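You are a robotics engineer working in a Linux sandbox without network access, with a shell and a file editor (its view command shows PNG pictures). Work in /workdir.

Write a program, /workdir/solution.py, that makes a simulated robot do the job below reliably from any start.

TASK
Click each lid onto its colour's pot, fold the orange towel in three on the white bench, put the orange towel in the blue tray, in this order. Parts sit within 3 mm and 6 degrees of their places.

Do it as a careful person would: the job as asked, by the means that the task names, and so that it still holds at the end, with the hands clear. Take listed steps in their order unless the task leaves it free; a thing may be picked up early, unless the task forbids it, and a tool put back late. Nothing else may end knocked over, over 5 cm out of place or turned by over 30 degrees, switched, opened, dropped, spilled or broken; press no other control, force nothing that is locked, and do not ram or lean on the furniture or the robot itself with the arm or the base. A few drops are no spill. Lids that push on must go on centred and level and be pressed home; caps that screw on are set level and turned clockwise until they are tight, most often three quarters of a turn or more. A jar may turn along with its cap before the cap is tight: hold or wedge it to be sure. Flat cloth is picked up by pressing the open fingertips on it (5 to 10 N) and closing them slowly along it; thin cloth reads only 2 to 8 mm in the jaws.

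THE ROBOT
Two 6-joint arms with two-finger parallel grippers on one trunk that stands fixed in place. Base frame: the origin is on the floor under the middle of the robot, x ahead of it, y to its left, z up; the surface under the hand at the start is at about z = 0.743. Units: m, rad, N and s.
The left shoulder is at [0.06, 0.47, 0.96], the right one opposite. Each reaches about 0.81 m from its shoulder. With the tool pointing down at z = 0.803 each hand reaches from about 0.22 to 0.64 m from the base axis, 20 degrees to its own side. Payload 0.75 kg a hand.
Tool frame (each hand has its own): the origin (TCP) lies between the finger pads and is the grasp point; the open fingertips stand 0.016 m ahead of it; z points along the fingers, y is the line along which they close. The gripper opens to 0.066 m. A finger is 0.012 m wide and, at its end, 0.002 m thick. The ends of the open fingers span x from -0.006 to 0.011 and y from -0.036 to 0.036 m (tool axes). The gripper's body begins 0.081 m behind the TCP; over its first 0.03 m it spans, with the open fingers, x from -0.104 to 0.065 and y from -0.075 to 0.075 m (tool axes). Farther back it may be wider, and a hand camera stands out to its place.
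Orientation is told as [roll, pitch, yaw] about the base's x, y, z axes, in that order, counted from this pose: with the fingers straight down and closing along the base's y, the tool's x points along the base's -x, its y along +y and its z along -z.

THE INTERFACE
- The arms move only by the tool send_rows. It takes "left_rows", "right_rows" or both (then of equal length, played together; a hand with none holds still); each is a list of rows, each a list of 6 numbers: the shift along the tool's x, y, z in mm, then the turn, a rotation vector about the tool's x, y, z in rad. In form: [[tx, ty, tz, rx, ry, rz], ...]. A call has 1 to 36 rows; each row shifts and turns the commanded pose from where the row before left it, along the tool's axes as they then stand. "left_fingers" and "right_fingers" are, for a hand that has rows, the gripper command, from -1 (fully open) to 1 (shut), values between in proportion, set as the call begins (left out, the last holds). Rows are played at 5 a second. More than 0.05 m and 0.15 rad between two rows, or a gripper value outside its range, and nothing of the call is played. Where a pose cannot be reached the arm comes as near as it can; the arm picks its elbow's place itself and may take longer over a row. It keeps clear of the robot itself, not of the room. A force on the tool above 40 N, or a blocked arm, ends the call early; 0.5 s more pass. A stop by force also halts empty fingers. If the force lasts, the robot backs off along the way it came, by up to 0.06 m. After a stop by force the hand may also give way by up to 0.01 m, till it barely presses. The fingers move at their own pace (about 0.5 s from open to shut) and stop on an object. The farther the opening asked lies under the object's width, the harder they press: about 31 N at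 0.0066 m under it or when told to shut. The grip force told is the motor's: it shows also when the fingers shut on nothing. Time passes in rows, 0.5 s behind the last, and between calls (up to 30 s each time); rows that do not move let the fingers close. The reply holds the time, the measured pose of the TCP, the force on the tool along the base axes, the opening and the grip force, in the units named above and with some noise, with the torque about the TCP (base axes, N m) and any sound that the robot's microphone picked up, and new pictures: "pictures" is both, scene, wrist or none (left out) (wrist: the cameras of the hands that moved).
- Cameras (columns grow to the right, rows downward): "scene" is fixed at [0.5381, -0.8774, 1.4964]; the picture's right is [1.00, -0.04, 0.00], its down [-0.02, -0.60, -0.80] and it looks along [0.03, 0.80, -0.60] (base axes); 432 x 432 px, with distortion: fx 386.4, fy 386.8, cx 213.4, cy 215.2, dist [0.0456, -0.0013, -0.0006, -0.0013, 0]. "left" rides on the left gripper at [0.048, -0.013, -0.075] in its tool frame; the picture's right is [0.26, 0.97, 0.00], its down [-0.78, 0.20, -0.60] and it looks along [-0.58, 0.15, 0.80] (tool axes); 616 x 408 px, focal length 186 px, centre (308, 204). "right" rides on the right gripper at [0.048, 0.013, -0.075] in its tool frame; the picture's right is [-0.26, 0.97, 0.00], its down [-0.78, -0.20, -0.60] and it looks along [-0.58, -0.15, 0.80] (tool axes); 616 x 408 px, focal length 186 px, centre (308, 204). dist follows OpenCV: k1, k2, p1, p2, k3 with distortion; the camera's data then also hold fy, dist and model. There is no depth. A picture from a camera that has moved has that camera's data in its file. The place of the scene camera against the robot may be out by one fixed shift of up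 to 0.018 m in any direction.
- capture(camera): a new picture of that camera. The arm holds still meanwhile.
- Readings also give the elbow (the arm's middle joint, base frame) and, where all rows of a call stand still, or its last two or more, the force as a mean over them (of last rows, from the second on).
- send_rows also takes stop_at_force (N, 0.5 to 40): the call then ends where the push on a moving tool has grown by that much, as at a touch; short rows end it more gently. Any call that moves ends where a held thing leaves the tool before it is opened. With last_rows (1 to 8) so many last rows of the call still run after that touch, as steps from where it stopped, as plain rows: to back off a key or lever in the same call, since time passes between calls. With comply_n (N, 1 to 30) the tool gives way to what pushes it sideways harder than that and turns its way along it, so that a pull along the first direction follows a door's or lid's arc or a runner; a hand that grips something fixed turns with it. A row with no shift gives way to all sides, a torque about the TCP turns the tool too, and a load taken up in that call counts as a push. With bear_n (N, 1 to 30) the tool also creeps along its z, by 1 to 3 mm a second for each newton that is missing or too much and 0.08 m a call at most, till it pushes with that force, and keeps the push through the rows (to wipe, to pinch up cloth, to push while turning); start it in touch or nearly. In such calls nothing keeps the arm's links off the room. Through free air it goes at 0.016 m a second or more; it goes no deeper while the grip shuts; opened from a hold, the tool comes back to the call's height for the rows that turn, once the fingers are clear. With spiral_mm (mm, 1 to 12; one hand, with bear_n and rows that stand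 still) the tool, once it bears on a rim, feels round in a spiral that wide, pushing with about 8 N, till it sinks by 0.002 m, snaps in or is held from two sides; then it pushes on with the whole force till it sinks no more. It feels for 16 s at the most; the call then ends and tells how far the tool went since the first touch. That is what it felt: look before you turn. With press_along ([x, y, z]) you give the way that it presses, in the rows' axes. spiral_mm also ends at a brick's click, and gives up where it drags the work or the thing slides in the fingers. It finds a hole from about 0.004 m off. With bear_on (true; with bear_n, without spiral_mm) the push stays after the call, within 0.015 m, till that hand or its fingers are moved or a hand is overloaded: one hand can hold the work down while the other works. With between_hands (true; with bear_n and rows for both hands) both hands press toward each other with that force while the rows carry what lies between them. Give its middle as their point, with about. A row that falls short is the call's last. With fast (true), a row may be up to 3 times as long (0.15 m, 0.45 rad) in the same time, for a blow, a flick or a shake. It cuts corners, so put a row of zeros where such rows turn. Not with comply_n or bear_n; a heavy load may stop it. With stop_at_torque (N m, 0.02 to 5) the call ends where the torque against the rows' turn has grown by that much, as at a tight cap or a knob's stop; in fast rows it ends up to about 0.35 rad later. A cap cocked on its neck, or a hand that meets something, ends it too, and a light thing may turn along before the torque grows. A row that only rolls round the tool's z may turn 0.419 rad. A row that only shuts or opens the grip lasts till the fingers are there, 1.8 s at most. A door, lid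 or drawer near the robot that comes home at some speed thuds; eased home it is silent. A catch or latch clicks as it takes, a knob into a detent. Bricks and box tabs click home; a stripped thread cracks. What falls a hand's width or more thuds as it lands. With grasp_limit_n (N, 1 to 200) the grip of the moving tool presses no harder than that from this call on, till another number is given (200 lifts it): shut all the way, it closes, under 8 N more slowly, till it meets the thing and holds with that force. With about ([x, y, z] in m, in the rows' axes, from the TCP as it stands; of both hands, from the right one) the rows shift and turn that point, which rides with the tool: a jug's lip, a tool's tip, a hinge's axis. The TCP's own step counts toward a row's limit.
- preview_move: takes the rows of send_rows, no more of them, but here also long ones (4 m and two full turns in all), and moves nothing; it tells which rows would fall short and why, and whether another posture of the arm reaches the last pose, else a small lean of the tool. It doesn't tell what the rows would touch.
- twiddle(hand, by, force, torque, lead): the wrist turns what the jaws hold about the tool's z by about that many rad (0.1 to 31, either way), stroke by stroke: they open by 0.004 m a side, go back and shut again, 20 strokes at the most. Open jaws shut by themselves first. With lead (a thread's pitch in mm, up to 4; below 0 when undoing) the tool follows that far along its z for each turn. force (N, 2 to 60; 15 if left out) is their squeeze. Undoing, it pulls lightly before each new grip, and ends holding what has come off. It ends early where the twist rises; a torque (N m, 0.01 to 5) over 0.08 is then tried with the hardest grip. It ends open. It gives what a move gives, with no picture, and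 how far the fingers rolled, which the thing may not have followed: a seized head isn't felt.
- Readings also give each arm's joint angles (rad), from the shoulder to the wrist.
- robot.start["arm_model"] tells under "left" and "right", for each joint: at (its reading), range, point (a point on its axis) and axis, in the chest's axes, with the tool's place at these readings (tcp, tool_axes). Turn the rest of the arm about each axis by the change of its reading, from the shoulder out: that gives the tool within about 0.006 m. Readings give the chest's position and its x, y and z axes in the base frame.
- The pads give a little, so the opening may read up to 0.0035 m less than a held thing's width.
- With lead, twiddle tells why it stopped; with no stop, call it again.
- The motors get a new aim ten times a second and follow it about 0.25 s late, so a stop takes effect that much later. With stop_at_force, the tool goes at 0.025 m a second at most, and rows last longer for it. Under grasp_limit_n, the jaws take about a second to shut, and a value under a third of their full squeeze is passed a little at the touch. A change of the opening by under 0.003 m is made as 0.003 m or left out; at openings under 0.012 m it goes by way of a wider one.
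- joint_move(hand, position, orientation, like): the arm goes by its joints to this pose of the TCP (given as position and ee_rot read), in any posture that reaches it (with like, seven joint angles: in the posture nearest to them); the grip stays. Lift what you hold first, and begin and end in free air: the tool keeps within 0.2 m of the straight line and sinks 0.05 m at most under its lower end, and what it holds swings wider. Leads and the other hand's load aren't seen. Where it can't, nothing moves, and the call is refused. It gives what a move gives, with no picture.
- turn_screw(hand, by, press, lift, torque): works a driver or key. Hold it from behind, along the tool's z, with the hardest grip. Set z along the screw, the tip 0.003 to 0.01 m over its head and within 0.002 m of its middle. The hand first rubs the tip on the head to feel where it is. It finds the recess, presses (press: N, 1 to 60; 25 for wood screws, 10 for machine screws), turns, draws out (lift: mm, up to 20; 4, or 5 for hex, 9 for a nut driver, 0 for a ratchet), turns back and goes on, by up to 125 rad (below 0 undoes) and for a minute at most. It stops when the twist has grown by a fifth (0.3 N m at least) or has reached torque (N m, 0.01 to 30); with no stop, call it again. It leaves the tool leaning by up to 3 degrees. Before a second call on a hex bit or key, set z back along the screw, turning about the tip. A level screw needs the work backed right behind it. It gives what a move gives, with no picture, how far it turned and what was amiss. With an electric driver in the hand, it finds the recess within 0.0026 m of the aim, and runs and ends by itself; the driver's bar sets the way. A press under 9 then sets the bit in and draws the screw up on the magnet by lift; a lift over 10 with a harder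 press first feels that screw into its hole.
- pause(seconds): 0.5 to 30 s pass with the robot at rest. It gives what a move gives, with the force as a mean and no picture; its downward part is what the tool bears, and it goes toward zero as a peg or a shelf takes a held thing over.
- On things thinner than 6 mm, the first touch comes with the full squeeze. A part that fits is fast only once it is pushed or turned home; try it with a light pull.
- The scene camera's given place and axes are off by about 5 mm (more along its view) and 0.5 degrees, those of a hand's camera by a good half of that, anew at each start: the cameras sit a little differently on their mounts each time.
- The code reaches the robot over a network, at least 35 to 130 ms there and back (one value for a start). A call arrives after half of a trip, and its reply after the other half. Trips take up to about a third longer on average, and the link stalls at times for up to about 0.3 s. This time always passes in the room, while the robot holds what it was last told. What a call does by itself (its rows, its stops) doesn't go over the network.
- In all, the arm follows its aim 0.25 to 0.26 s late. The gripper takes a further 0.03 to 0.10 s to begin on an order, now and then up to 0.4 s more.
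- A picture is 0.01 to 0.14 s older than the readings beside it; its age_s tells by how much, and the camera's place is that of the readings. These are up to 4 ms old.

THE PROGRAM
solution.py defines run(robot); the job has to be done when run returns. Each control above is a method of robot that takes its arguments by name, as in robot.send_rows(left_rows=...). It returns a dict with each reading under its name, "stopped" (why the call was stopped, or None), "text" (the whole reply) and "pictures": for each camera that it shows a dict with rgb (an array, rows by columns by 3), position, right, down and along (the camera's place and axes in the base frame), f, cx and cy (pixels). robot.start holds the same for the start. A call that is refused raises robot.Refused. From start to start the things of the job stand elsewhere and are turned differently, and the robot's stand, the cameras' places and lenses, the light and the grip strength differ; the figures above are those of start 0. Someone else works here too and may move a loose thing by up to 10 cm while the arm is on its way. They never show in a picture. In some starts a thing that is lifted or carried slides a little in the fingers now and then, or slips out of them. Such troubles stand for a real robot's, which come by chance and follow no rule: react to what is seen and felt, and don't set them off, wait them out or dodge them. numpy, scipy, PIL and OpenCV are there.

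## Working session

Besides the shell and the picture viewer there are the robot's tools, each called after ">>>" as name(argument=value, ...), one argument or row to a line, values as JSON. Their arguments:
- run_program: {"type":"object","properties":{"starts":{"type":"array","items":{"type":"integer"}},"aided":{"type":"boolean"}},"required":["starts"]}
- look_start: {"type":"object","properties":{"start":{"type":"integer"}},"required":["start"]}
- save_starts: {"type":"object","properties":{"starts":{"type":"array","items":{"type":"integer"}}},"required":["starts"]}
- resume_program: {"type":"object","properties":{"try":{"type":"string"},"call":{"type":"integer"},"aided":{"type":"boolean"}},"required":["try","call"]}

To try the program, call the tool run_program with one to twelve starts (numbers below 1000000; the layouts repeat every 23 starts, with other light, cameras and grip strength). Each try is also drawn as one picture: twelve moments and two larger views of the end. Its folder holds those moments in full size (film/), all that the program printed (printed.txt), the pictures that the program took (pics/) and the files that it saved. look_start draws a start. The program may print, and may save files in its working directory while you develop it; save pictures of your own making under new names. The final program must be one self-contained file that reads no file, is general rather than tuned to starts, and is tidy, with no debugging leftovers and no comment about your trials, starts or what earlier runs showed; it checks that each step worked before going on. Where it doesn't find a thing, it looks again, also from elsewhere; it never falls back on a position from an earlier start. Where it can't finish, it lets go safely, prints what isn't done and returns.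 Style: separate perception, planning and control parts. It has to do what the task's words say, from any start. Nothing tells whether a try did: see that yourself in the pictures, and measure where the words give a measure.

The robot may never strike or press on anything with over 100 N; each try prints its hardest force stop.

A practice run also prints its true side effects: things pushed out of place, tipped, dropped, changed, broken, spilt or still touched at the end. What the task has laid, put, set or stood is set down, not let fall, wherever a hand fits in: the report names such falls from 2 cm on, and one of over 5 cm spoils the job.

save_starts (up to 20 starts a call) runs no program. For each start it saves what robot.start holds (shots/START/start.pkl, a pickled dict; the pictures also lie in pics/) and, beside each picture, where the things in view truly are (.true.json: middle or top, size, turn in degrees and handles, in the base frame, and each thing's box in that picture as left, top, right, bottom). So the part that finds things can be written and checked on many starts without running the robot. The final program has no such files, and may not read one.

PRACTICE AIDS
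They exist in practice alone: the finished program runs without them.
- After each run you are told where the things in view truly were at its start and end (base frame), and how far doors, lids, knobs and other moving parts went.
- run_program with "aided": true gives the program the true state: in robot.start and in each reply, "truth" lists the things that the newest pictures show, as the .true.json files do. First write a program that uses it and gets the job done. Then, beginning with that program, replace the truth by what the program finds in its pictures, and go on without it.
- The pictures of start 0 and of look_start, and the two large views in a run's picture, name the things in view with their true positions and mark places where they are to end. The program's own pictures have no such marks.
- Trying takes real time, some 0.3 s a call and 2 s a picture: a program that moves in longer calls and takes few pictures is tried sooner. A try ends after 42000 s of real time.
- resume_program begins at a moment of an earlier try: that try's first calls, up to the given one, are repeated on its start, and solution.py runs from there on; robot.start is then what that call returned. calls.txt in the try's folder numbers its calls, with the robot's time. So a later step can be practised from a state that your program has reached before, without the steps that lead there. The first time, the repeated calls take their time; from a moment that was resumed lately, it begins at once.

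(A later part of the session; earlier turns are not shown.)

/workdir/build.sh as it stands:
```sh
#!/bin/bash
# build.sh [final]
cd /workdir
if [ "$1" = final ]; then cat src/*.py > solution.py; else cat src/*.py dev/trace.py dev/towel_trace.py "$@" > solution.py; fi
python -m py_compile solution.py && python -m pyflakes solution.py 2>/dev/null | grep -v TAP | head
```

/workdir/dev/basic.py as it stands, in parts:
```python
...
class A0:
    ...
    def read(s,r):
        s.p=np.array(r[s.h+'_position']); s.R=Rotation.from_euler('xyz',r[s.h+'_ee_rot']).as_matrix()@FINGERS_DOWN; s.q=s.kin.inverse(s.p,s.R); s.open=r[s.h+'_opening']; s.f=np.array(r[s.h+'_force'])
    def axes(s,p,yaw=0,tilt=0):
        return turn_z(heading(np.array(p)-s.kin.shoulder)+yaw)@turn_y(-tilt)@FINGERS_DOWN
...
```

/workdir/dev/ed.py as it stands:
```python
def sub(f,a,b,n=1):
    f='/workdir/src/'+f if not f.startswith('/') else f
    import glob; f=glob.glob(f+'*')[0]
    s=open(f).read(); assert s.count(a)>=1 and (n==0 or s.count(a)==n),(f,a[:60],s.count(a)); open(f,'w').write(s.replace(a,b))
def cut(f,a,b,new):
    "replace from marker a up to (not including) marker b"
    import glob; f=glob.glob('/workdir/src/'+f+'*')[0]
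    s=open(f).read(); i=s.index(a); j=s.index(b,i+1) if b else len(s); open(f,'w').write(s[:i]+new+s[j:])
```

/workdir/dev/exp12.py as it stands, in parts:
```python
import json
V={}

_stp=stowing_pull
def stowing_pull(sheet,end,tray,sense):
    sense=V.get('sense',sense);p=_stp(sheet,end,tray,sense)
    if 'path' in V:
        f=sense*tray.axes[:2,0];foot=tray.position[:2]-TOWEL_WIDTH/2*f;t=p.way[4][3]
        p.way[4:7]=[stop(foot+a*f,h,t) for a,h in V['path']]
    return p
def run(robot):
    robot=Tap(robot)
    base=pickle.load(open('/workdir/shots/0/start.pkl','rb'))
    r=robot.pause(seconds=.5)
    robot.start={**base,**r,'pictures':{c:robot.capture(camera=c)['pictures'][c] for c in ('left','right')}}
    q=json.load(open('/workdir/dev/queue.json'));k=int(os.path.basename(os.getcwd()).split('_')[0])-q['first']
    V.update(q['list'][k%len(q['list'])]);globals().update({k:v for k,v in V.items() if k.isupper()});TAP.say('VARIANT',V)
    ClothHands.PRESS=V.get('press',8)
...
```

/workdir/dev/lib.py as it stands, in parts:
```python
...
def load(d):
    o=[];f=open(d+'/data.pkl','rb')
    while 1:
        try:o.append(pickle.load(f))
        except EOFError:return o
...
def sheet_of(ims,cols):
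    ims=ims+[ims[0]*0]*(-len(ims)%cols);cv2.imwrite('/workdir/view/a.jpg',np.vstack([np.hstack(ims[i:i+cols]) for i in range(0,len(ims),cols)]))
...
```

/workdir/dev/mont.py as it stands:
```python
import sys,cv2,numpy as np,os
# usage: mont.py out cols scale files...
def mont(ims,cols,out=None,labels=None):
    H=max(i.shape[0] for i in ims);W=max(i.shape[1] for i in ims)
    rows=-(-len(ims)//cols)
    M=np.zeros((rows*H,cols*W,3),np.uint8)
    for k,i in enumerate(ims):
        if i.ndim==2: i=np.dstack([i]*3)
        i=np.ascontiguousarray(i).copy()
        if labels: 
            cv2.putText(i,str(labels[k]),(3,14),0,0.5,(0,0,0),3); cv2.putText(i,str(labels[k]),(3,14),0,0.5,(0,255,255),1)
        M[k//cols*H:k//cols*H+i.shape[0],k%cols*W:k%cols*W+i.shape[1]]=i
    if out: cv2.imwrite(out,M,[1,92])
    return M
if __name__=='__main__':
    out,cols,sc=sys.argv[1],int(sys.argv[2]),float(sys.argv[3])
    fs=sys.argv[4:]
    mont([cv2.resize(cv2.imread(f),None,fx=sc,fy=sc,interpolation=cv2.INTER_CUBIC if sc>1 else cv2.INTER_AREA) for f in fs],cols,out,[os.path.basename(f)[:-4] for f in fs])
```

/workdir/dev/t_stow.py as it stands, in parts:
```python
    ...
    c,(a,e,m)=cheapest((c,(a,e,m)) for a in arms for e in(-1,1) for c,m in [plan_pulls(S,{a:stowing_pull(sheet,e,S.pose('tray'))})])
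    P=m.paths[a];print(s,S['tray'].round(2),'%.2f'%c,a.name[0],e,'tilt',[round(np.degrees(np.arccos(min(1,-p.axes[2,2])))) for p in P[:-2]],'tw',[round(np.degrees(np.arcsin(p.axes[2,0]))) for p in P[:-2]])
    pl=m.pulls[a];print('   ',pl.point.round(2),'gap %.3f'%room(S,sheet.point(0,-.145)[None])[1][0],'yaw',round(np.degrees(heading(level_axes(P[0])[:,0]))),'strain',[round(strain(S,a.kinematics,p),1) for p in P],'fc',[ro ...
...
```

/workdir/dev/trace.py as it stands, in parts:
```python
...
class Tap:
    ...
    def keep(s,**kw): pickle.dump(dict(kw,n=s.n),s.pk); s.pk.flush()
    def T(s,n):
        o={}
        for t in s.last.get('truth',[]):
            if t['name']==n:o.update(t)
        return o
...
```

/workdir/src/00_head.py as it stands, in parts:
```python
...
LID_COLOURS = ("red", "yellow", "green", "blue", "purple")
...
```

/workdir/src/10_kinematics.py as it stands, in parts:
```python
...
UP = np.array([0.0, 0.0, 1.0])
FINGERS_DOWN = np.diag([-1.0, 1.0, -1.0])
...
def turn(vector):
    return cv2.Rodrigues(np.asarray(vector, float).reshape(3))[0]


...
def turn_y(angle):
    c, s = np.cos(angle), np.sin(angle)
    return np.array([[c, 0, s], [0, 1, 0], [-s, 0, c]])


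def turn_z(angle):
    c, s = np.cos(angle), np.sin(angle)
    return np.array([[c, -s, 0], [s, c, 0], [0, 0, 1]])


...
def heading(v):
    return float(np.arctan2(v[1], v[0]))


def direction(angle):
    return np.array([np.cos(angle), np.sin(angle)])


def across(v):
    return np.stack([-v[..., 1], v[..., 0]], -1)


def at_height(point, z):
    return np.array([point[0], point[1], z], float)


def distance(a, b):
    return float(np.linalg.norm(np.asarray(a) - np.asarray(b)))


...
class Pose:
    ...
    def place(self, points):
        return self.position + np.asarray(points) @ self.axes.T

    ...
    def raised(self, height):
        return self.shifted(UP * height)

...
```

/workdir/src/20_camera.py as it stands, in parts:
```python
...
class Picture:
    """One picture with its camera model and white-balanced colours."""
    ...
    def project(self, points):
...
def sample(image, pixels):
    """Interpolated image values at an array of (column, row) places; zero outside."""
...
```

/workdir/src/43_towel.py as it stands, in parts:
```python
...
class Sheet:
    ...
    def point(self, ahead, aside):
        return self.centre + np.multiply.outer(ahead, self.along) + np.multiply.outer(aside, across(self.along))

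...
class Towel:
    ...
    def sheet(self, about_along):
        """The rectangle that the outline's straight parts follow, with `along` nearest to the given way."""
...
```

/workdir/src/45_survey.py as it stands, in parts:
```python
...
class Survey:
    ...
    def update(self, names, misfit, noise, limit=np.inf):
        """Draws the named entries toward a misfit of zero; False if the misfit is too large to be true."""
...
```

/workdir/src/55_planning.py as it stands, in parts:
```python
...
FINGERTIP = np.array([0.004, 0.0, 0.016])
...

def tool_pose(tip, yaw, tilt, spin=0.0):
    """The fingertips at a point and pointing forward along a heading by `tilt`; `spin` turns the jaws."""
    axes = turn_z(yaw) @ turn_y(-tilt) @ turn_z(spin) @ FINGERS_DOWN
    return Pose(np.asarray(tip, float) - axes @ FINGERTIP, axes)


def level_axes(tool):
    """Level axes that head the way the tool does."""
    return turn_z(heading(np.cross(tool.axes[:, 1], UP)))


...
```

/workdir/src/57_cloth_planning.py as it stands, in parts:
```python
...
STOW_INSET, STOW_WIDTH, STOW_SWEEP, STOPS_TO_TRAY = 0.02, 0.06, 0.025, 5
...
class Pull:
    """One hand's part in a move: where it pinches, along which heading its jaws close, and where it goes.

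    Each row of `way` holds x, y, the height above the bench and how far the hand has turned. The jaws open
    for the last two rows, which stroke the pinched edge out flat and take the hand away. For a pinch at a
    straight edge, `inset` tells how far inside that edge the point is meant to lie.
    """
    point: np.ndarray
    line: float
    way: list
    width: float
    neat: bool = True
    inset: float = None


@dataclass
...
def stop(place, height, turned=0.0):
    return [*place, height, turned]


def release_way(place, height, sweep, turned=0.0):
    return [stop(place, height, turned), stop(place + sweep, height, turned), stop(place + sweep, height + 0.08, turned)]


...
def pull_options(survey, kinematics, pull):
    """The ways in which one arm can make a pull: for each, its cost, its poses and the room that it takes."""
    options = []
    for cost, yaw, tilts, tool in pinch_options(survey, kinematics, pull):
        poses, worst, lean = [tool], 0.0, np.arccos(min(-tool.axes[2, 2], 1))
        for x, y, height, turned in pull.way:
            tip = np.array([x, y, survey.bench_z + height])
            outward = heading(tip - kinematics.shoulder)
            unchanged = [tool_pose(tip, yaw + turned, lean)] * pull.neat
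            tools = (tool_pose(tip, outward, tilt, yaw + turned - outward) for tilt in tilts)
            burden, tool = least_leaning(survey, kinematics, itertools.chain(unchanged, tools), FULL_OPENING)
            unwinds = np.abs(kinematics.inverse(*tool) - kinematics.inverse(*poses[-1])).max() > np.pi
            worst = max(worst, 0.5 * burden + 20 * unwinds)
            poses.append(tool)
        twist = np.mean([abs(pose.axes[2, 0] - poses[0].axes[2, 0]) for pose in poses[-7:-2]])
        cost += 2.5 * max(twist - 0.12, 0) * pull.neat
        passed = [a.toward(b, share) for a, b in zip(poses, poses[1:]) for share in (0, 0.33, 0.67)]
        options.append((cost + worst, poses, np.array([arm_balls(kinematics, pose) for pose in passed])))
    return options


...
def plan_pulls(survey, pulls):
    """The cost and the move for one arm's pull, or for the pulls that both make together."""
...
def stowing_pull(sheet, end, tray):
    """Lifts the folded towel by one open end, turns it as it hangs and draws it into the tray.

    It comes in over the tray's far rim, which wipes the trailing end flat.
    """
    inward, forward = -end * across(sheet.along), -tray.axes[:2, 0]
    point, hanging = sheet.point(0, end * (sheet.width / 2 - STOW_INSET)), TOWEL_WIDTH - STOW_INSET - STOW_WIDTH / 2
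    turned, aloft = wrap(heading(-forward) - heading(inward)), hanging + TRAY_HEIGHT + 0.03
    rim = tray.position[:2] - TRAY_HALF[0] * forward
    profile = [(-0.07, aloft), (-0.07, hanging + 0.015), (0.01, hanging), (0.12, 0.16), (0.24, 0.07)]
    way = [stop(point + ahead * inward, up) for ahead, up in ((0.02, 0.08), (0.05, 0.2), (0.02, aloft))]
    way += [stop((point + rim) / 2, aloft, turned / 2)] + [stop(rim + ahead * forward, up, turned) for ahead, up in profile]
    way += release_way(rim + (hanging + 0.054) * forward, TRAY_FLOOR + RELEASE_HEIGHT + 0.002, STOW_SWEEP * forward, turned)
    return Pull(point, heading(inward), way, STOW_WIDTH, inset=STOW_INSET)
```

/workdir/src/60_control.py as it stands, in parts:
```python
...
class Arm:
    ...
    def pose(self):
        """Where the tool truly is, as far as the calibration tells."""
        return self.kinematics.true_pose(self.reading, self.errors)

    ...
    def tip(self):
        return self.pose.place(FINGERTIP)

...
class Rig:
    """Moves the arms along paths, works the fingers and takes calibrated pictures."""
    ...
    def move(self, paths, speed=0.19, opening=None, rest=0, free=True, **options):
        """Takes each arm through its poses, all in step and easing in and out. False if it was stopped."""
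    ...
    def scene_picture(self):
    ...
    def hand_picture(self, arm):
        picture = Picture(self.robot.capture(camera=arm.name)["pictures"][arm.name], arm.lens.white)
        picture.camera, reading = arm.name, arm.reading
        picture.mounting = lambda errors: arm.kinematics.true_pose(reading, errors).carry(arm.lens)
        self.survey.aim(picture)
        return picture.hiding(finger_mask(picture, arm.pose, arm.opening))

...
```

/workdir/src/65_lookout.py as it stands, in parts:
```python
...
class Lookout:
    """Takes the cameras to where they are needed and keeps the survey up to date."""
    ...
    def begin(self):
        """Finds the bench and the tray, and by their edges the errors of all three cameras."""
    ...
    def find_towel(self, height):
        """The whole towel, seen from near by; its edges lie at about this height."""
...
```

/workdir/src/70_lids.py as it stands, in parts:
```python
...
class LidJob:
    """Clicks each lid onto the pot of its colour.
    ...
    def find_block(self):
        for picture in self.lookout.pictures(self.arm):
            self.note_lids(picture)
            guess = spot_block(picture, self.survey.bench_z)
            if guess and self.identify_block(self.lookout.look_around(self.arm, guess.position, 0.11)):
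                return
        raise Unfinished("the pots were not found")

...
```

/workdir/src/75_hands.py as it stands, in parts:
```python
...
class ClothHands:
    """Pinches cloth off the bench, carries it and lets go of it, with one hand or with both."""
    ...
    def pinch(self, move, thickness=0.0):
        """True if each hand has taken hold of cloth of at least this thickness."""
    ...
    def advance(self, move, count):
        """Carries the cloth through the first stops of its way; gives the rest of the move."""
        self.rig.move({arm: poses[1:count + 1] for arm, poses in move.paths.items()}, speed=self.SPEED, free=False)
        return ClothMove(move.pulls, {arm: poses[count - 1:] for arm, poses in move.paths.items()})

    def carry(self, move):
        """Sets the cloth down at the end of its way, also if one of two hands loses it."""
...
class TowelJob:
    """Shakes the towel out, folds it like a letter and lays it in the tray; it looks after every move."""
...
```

```bash
cd /workdir; cd dev && python tw.py 047 200 7 stow; for d in ../runs/047_start*; do echo -n "${d##*start}: "; grep SEE $d/log.txt | awk '{printf "%s ", substr($4,1,2)}'; echo; done; cat ../runs/047_start*/printed.txt; grep -h -B1 STOPPED ../runs/047*/log.txt | cut -c1-100;  grep -H 'SEE stow' ../runs/047*/log.txt | sed -E "s/.*start([0-9]+).log.txt:(#[0-9]+).*'held': ([^ ]+).*folds 2 ([^ ]+ [^ ]+).*/\1\2 \3 \4/" | paste - - - -
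```

```text
311: st sh sh he di sh co di sh LA fo st sh he co co he LA fo sh co he co LA he LA fo st no 
314: st he LA LA fo st sh he LA fo st st 
315: st he LA LA fo he co co sh he he LA fo st sh he LA fo st 
316: st he LA he LA LA LA LA he LA LA fo st co co co co he LA fo st st st 
317: st sh he sh co he he LA fo st 
318: st he LA fo co co di he LA LA fo st st 
319: st he LA LA LA fo co he LA fo st st sh he LA LA LA fo st 
320: st he LA fo he co co co he he co he di he LA LA fo st 
321: st sh he sh he sh he LA fo co co co sh he co he he co he LA LA fo sh co he sh co co co di sh LA LA LA LA LA LA fo co co he he co co he LA fo fo fo co co co co co co co co he LA fo fo fo he co LA he co co he LA fo st sh he co he LA he LA fo he co co co he co he LA LA he LA he LA he LA he LA he LA LA LA he LA LA fo st no 
322: st he LA LA fo st sh he co he LA LA fo st st sh he he sh he sh he LA fo co co co he sh he LA fo st 
323: st he LA LA fo st 
324: st he LA fo st sh co co he he co co he LA fo st 
#378 726s PINCH True [('r', 0.0043, 24), ('l', 0.0047, 24)]
#379 732s STOPPED stopped in row 24 (right hand): the held thing left the tool; the commanded pose i
--
#185 262s PLAN LAY 1 True [[0.316, 0.159], [0.286, -0.09]] 0.25
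#194 282s STOPPED stopped in row 3 (left hand): the held thing left the tool; the commanded pose is 
--
#199 266s PLAN LAY 2 True [[0.296, 0.168], [0.291, -0.082]] 0.25
#209 286s STOPPED stopped in row 3 (left hand): the held thing left the tool; the commanded pose is 
--
#245 395s PLAN LAY 1 True [[0.306, 0.194], [0.309, -0.053]] 0.25
#255 413s STOPPED stopped in row 3 (right hand): the held thing left the tool; the commanded pose is
--
#276 496s PINCH True [('r', 0.0018, 36), ('l', 0.0024, 24)]
#277 502s STOPPED stopped in row 30 (right hand): the force on the tool passed its limit at 40 N (th
--
#115 148s > press red
#125 159s STOPPED stopped in row 2 (left hand): the force on the tool passed its limit at 40 N (the 
--
#413 819s PINCH True [('r', 0.0018, 42), ('l', 0.0029, 0)]
#415 829s STOPPED stopped in row 5 (right hand): the held thing left the tool; the commanded pose is
--
#193 254s PLAN LAY 1 True [[0.288, 0.153], [0.302, -0.097]] 0.25
#203 275s STOPPED stopped in row 3 (right hand): the held thing left the tool; the commanded pose is
311#359 [5.1], 155x289 r19	311#612 [5.1], 123x288 r15	314#254 [3.2], 146x299 r25	314#332 0, 129x290 r12
314#350 [2.7], 134x291 r15	315#394 [3.5], 134x289 r21	315#479 [3.6], 126x293 r19	316#389 [3.9], 95x289 r13
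316#514 0, 129x287 r10	316#530 0, 130x292 r8	316#549 [2.5], 130x290 r16	317#307 [3.2], 138x291 r10
318#379 0, 124x285 r9	318#398 [4.1], 127x287 r13	319#325 0, 122x289 r7	319#343 [2.9], 157x289 r30
319#466 [3.4], 138x289 r18	320#430 [3.6], 132x294 r9	321#1319 [8.4], 133x289 r36	321#1906 [5.3], 126x282 r14
322#236 [4.1], 156x283 r38	322#365 0, 129x287 r6	322#384 [4.9], 158x286 r28	322#669 [4.3], 128x287 r13
323#263 [6.5], 129x287 r14	324#246 [4.2], 152x282 r14	324#435 [4.9], 123x287 r8	
```

View /workdir/view/a.jpg

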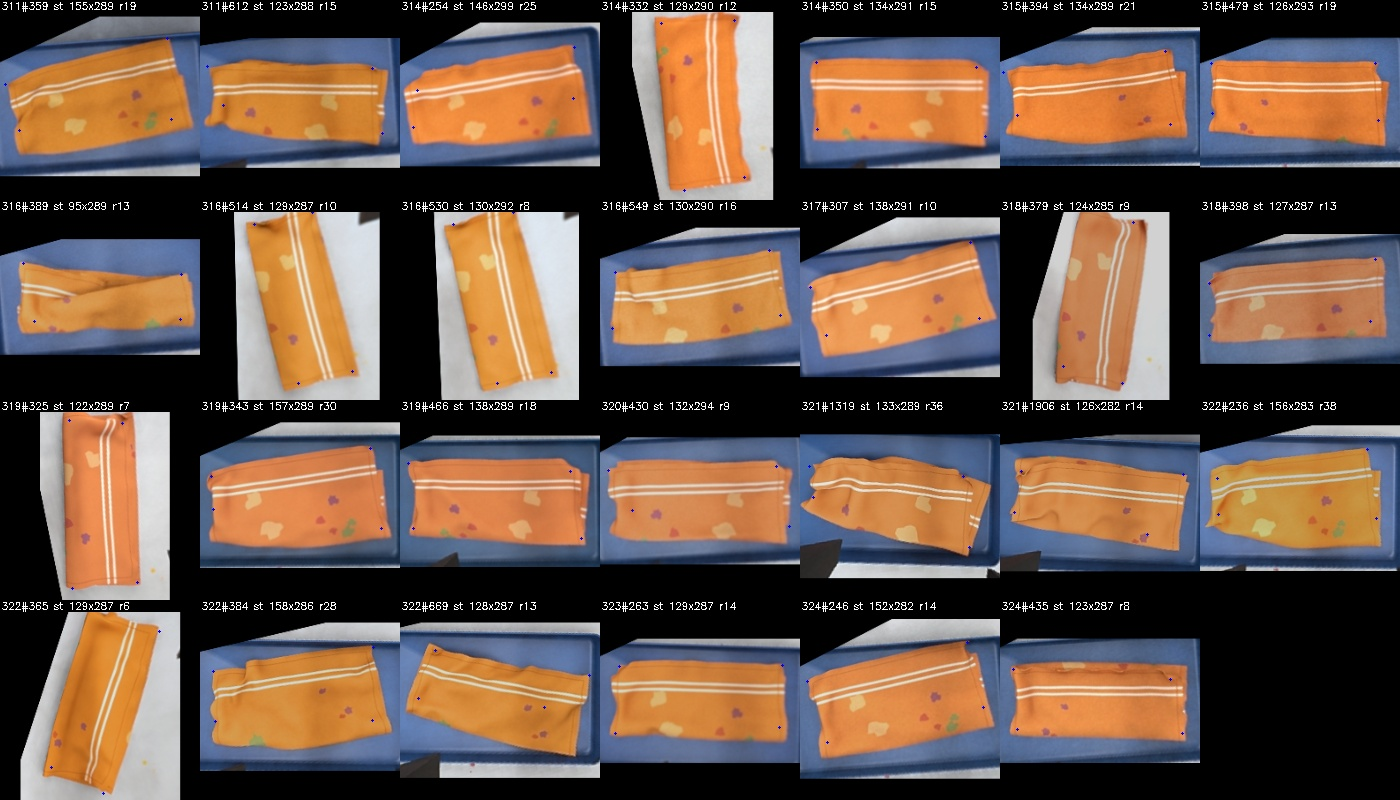

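```bash
cd /workdir/dev && cat > t_inner.py <<'E'
from lib import *
ims=[]
for d in sorted(glob.glob('../runs/%s_start*'%sys.argv[1])):
    E=[e for e in load(d) if e['kind']=='towel']
    pickle.dump(E,open(d+'/towels.pkl','wb'))
    for i,e in enumerate(E):
        if e['op']=='stow' and e['par'].get('held'):
            j=max(k for k in range(i) if E[k]['op']=='fold');l=max(k for k in range(j) if E[k]['op']=='LAY')
            C=E[l]['C'];inner=[0,1] if C[:2,0].mean()>C[2:,0].mean() else [2,3];outer=[k for k in range(4) if k not in inner]
            f=lambda e,ix:'%3d'%(1000*distance(*e['C'][ix,:2]))
            z=lambda e:'%3d'%(1000*(e['C'][inner,2].max()-e['z']))
            print(d[-3:],'%4d'%e['n'],'inner hem len',*[f(x,inner) for x in(E[l],E[j],e)],'z',*[z(x) for x in(E[l],E[j],e)],'outer',*[f(x,outer) for x in(E[j],e)],'in pos',(np.abs(E[j]['loc'][inner,0])*1000).round(),(np.abs(e['loc'][inner,0])*1000).round(),'out',(np.abs(e['loc'][outer,0])*1000).round(),'w %d %d'%(E[j]['sheet']['length']*1000,e['sheet']['length']*1000),'END' if i>=len(E)-2 else '')
E
python t_inner.py 047
```

```text
311  359 inner hem len 273 281 259 z  16  10  27 outer 267 285 in pos [49. 52.] [20. 58.] out [79. 63.] w 118 155 
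311  612 inner hem len 272 274 274 z  10  10  12 outer 275 279 in pos [47. 49.] [44. 18.] out [46. 65.] w 120 123 END
314  254 inner hem len 279 295 275 z  10   9   8 outer 279 276 in pos [35. 42.] [25. 13.] out [72. 38.] w 128 146 
314  350 inner hem len 284 284 286 z  12   8  14 outer 268 273 in pos [41. 54.] [59. 53.] out [61. 57.] w 129 134 END
315  394 inner hem len 271 268 259 z  17  16  21 outer 275 278 in pos [35. 43.] [12. 46.] out [78. 62.] w 125 134 
315  479 inner hem len 267 276 282 z  22  18  11 outer 275 280 in pos [38. 50.] [28. 29.] out [55. 68.] w 120 126 END
316  389 inner hem len 264 261 248 z  19  22  28 outer 284 270 in pos [35. 40.] [29. 40.] out [58. 48.] w 114 95 
316  549 inner hem len 276 276 286 z   4   8  13 outer 268 264 in pos [47. 34.] [25. 42.] out [69. 69.] w 127 130 END
317  307 inner hem len 280 282 261 z  12  15  20 outer 271 282 in pos [41. 38.] [27. 62.] out [67. 58.] w 129 138 END
318  398 inner hem len 258 265 274 z   8   8   8 outer 276 284 in pos [39. 46.] [53. 42.] out [63. 34.] w 124 127 END
319  343 inner hem len 268 279 286 z  15  32   8 outer 271 274 in pos [37. 54.] [ 7. 64.] out [73. 63.] w 122 157 
319  466 inner hem len 287 291 286 z  12  10  11 outer 259 276 in pos [47. 48.] [59. 49.] out [61. 53.] w 131 138 END
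320  430 inner hem len 266 270 268 z  11   6  19 outer 270 285 in pos [13. 13.] [40. 19.] out [49. 61.] w 133 132 END
321 1319 inner hem len 278 278 277 z  18  13  20 outer 255 262 in pos [50. 17.] [54. 34.] out [16. 61.] w 130 133 
321 1906 inner hem len 261 259 229 z  10  16   8 outer 264 275 in pos [35. 47.] [44. 45.] out [64. 27.] w 122 126 END
322  236 inner hem len 274 282 270 z  15   8  23 outer 271 259 in pos [19. 53.] [15. 33.] out [84. 47.] w 126 156 
322  384 inner hem len 284 288 267 z   5   3   6 outer 284 276 in pos [29. 47.] [13. 50.] out [73. 73.] w 129 158 
322  669 inner hem len 273 278 215 z   7   7  22 outer 276 264 in pos [20. 50.] [27. 10.] out [79. 59.] w 132 128 END
323  263 inner hem len 278 284 278 z   4  11  14 outer 266 277 in pos [50. 51.] [59. 43.] out [63. 54.] w 123 129 END
324  246 inner hem len 269 271 270 z  12  16  23 outer 249 281 in pos [54. 42.] [43. 43.] out [71. 66.] w 129 152 
324  435 inner hem len 275 274 279 z   4   5  10 outer 254 267 in pos [50. 52.] [54. 53.] out [48. 38.] w 125 123 END
```

```bash
cd /workdir/dev && python - <<'E'
from ed import *
sub('57','''    inset: float = None
''','''    inset: float = None
    pitch: float = 0.0
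''')
sub('57','''the point is meant to lie.
''','''the point is meant to lie. A `neat` pull tries
    not to twist the pinched crease; to reach farther, the hand may tip about that crease by up to `pitch`.
''')
sub('57','''            unchanged = [tool_pose(tip, yaw + turned, lean)] * pull.neat
''','''            crease, axes = at_height(across(direction(pull.line + turned)), 0), tool_pose(tip, yaw + turned, lean).axes
            untwisted = (fingertips_at(tip, turn(-pitch * crease) @ axes)
                         for pitch in np.arange(0, pull.pitch + 0.01, 0.1) if pull.neat)
''')
sub('57','itertools.chain(unchanged, tools)','itertools.chain(untwisted, tools)')
sub('57','''        twist = np.mean([abs(pose.axes[2, 0] - poses[0].axes[2, 0]) for pose in poses[-7:-2]])
''','''        twist = np.mean([abs(pose.axes[2] @ poses[0].axes.T @ turn_z(yaw)[:, 0]) for pose in poses[-7:-2]])
''')
sub('57','inset=STOW_INSET)','inset=STOW_INSET, pitch=1.3)')
sub('55','''def tool_pose(tip, yaw, tilt, spin=0.0):''','''def fingertips_at(tip, axes):
    return Pose(np.asarray(tip, float) - axes @ FINGERTIP, axes)


def tool_pose(tip, yaw, tilt, spin=0.0):''')
sub('55','''    axes = turn_z(yaw) @ turn_y(-tilt) @ turn_z(spin) @ FINGERS_DOWN
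    return Pose(np.asarray(tip, float) - axes @ FINGERTIP, axes)
''','''    return fingertips_at(tip, turn_z(yaw) @ turn_y(-tilt) @ turn_z(spin) @ FINGERS_DOWN)
''')
sub('/workdir/dev/t_stow.py','np.arcsin(p.axes[2,0])','np.arcsin(p.axes[2]@P[0].axes.T@level_axes(P[0])[:,0])')
s=open('exp12.py').read();j=s.index('def run');k=s.index('    q=json')
open('exp13.py','w').write('''import json
V={}
_lu=ClothHands.line_up
def lu(s,arm,tool,pull):
    tool=_lu(s,arm,tool,pull);dip=np.radians(V.get('dip',0))
    return fingertips_at(tool.place(FINGERTIP),turn(-dip*at_height(across(direction(pull.line)),0))@tool.axes)
ClothHands.line_up=lu
_grip=Rig.grip
def grip(s,arms,opening,**k):
    a=list(arms)[0];f0=a.force.copy()
    if 'light' in V:
        a.push=-UP*V['light'];s.move({a:[a.goal.raised(V.get('up',0))]},free=False,rest=1)
    f1=a.force.copy();t=TAP.t;z=a.tip[2]-s.survey.bench_z;r=_grip(s,arms,opening,**k)
    V['f']=[f.round().astype(int).tolist() for f in(f0,f1,a.force)];V['t']=round(TAP.t-t,1);V['z']=round(z*1000,1)
    return r
Rig.grip=grip
'''+s[j:k]+'''    rig=Rig(robot);lo=Lookout(rig);lo.begin();L=LidJob(lo);L.on=set(LID_COLOURS);L.find_block();job=TowelJob(lo);job.folds=2
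    for v in json.load(open('/workdir/dev/queue.json')):
        V.clear();V.update(v);t=lo.find_towel(.011);sh=t.sheet(rig.survey.pose('bench').axes[:2,0]);ins=V.get('ins',.02)
        i=across(sh.along);p=sh.point(0,ins-sh.width/2);job.hands.misses=0
        way=[stop(p+.02*i,.06),stop(p+.06*i,.13),stop(p+.02*i,.06)]+release_way(p+.025*i,.015,-.025*i)
        m=plan_pulls(rig.survey,{rig.right:Pull(p,heading(i),way,.06,inset=ins,pitch=1.3)})[1]
        ok=job.hands.pinch(m)
        if ok:
            m=job.hands.advance(m,2);V['o']=rig.right.opening;rig.scene_picture();TAP.keep(kind='lift',cam='',tip=rig.right.tip,V=dict(V));rig.hand_picture(rig.right);job.hands.carry(m)
        print(ok,str(V).replace(' ','').replace("'",''))
''')
E
python t_stow.py 22 35 161 0 3 12 | sed 's/np.float64//g' | grep -v '^    \[((' | sed 's/strain.*//'; cd ..; ./build.sh dev/exp13.py; echo '[{"dip":3.5},{"dip":5,"light":3},{"dip":8,"light":1},{"dip":5,"light":0,"up":0.001},{"dip":3.5,"ins":0.027},{"dip":0}]' > dev/queue.json; grep 'SEE fold' runs/047_start32[24]/log.txt | cut -c1-45
```

```text
22 [ 0.44 -0.12  0.03] 0.89 r -1 tilt [42, 44, 52, 52, 63, 60, 60, 36, 63, 42, 42] tw [0, 1, 6, 6, 10, -28, -28, -41, 10, 0, 0]
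    [0.47 0.06] gap 0.062 yaw 17 
35 [ 0.43 -0.19 -0.09] 0.28 r -1 tilt [30, 30, 37, 41, 44, 48, 42, 57, 32, 30, 30] tw [0, 0, 0, 0, 0, -39, -40, 0, 0, 0, 0]
    [0.47 0.  ] gap 0.077 yaw -5 
161 [ 0.46 -0.19  0.02] 0.44 r -1 tilt [24, 29, 37, 41, 41, 54, 54, 56, 26, 24, 24] tw [0, 3, 6, 7, 7, -20, -20, 11, 1, 0, 0]
    [0.49 0.02] gap 0.077 yaw 16 
0 [ 0.46 -0.22  0.02] 0.22 r -1 tilt [24, 25, 33, 37, 37, 54, 48, 50, 25, 24, 24] tw [0, 0, 0, 0, 0, -30, -31, 0, 0, 0, 0]
    [ 0.49 -0.01] gap 0.081 yaw 1 
3 [ 0.45 -0.31 -0.02] 0.17 r -1 tilt [0, 0, 23, 34, 23, 46, 40, 17, 0, 0, 0] tw [0, 0, 0, 0, 0, 0, 0, 0, 0, 0, 0]
    [ 0.48 -0.11] gap 0.081 yaw -1 
12 [ 0.51 -0.38 -0.09] 0.18 r -1 tilt [12, 13, 31, 36, 31, 64, 58, 36, 12, 12, 12] tw [0, 0, 0, 0, 0, 0, 0, 0, 0, 0, 0]
    [ 0.56 -0.14] gap 0.121 yaw -5 
runs/047_start322/log.txt:#216 334s SEE fold 
runs/047_start322/log.txt:#349 666s SEE fold 
runs/047_start322/log.txt:#522 1088s SEE fold
runs/047_start322/log.txt:#650 1390s SEE fold
runs/047_start324/log.txt:#227 345s SEE fold 
runs/047_start324/log.txt:#417 840s SEE fold 
```

>>> resume_program(
  try="047_start324",
  call=227,
  aided=true,
)

```text
start 324: the program ran to its end; ended at 551 s after 124 calls; force stops 0; side effects: none; picture: runs/048_start324/film.png
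truly, at the start (base frame, m): paint pot block middle [0.54, 0.273, 0.764], turned -91.0 degrees; purple pot lid middle [0.508, 0.126, 0.745], turned -103.0 degrees; green pot lid middle [0.362, 0.265, 0.745], turned 30.0 degrees; yellow pot lid middle [0.417, 0.475, 0.745], turned 159.0 degrees; red pot lid middle [0.33, 0.155, 0.745], turned 84.0 degrees; blue pot lid middle [0.35, 0.382, 0.745], turned 164.0 degrees; orange towel middle [0.487, -0.022, 0.754], its own corners [[0.399, 0.019, 0.738], [0.537, 0.068, 0.738], [0.558, 0.0, 0.738], [0.423, -0.143, 0.739]], 27% lying open; white bench top [0.572, 0.022, 0.738], turned -94.0 degrees; blue tray top [0.426, -0.339, 0.741], turned -94.0 degrees; blue tray middle [0.426, -0.339, 0.755], turned -94.0 degrees
truly, at the end (base frame, m): paint pot block middle [0.547, 0.272, 0.764], turned -92.0 degrees; purple pot lid middle [0.605, 0.324, 0.787], turned -80.0 degrees; green pot lid middle [0.6, 0.214, 0.787], turned 38.0 degrees; yellow pot lid middle [0.495, 0.329, 0.787], turned 136.0 degrees; red pot lid middle [0.49, 0.219, 0.787], turned 100.0 degrees; blue pot lid middle [0.547, 0.272, 0.787], turned 156.0 degrees; orange towel middle [0.51, -0.123, 0.744], its own corners [[0.476, -0.232, 0.742], [0.491, 0.016, 0.748], [0.584, -0.019, 0.745], [0.567, -0.208, 0.757]], 32% lying open; white bench top [0.572, 0.022, 0.738], turned -94.0 degrees; blue tray top [0.423, -0.357, 0.741], turned -96.0 degrees; blue tray middle [0.423, -0.357, 0.755], turned -96.0 degrees
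True {dip:3.5,f:[[-3,-3,16],[-3,-3,16],[-3,-2,15]],t:2.1,z:np.float64(4.3),o:0.0042}
True {dip:5,light:3,f:[[-10,-5,17],[-13,-5,12],[-1,-1,8]],t:5.8,z:np.float64(7.0),o:0.0046}
True {dip:8,light:1,f:[[-10,-3,19],[-11,-3,12],[-4,-3,4]],t:5.8,z:np.float64(9.6),o:0.0042}
True {dip:5,light:0,up:0.001,f:[[-3,-1,16],[5,3,-3],[7,4,-2]],t:1.9,z:np.float64(7.8),o:0.0034}
True {dip:3.5,ins:0.027,f:[[-8,-4,20],[-8,-4,20],[-3,-2,16]],t:1.6,z:np.float64(6.0),o:0.0065}
True {dip:0,f:[[-5,-4,14],[-5,-4,14],[-1,-1,11]],t:2.3,z:np.float64(10.3),o:0.0053}
```

```bash
cd /workdir/dev && cat > t_lift.py <<'E'
from lib import *
a=[];b=[]
for d in sorted(glob.glob('../runs/%s_start*'%sys.argv[1])):
    D=load(d)
    for k,e in enumerate(D):
        if e['kind']=='lift':
            P=Picture(D[k-1]['pic']);t=e['tip']-UP*.04;c=P.project(t);s=P.focal[0]/distance(P.position,t)
            g=(np.stack(np.meshgrid(np.arange(220),np.arange(200)),-1)-[110,100])*s*.25/220+c
            im=np.ascontiguousarray(sample(P.rgb,g)[...,::-1].astype(np.uint8));cv2.putText(im,' '.join('%s%s'%(k[0],v) for k,v in e['V'].items() if k in('dip','light','ins','o')),(1,10),0,.4,(0,255,255));a.append(im)
            b.append(cv2.resize(D[k+1]['pic']['rgb'][...,::-1],(220,146),interpolation=cv2.INTER_AREA))
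sheet_of([np.vstack(p) for p in zip(a,b)],6)
E
ls ../runs | tail -1; python t_lift.py $(ls ../runs | tail -1 | cut -c1-3)
```

```text
048_start324
```

```bash
cd /workdir; ls; ls src dev view; cat build.sh; wc -l src/*.py
```

```text
__pycache__
build.sh
dev
pics
runs
shots
solution.py
src
src_020
src_v1
start0
view
dev:
basic.py
blockgeo.py
cal.pkl
ed.py
exp1.py
exp10.py
exp11.py
exp12.py
exp13.py
exp2.py
exp3.py
exp4.py
exp5.py
exp6.py
exp7.py
exp8.py
exp9.py
fing.py
fing2.py
fitkin.py
fric.py
hues.py
lib.py
mont.py
montage.py
plot.py
pv.py
queue.json
smoke.py
stiff.py
t.py
t2.py
t_bench.py
t_bench2.py
t_cal.py
t_cal2.py
t_cal3.py
t_expo.py
t_fold.py
t_geo.py
t_hang.py
t_hem.py
t_hook.py
t_ideal.py
t_inner.py
t_job.py
t_lay.py
t_lean.py
t_lid.py
t_lift.py
t_miss.py
t_model.py
t_plan.py
t_play.py
t_replay.py
t_resee.py
t_seq.py
t_spot.py
t_start.py
t_stow.py
t_stripe.py
t_towel.py
t_track.py
t_track2.py
t_tray.py
t_tw0.py
t_white.py
tab.py
towel_trace.py
towels.pkl
trace.py
tv.py
tw.py
tw2.py

src:
00_head.py
10_kinematics.py
20_camera.py
30_fitting.py
40_things.py
43_towel.py
45_survey.py
55_planning.py
57_cloth_planning.py
60_control.py
65_lookout.py
70_lids.py
75_hands.py
90_run.py

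view:
a.jpg
a.png
b.jpg
c.jpg
left0.jpg
left1.jpg
right0.jpg
right1.jpg
scene0.jpg
scene1.jpg
#!/bin/bash
# build.sh [final]
cd /workdir
if [ "$1" = final ]; then cat src/*.py > solution.py; else cat src/*.py dev/trace.py dev/towel_trace.py "$@" > solution.py; fi
python -m py_compile solution.py && python -m pyflakes solution.py 2>/dev/null | grep -v TAP | head
    31 src/00_head.py
   166 src/10_kinematics.py
   140 src/20_camera.py
   151 src/30_fitting.py
   207 src/40_things.py
   236 src/43_towel.py
    87 src/45_survey.py
   122 src/55_planning.py
   222 src/57_cloth_planning.py
   221 src/60_control.py
    88 src/65_lookout.py
   254 src/70_lids.py
   229 src/75_hands.py
    17 src/90_run.py
  2171 total
```

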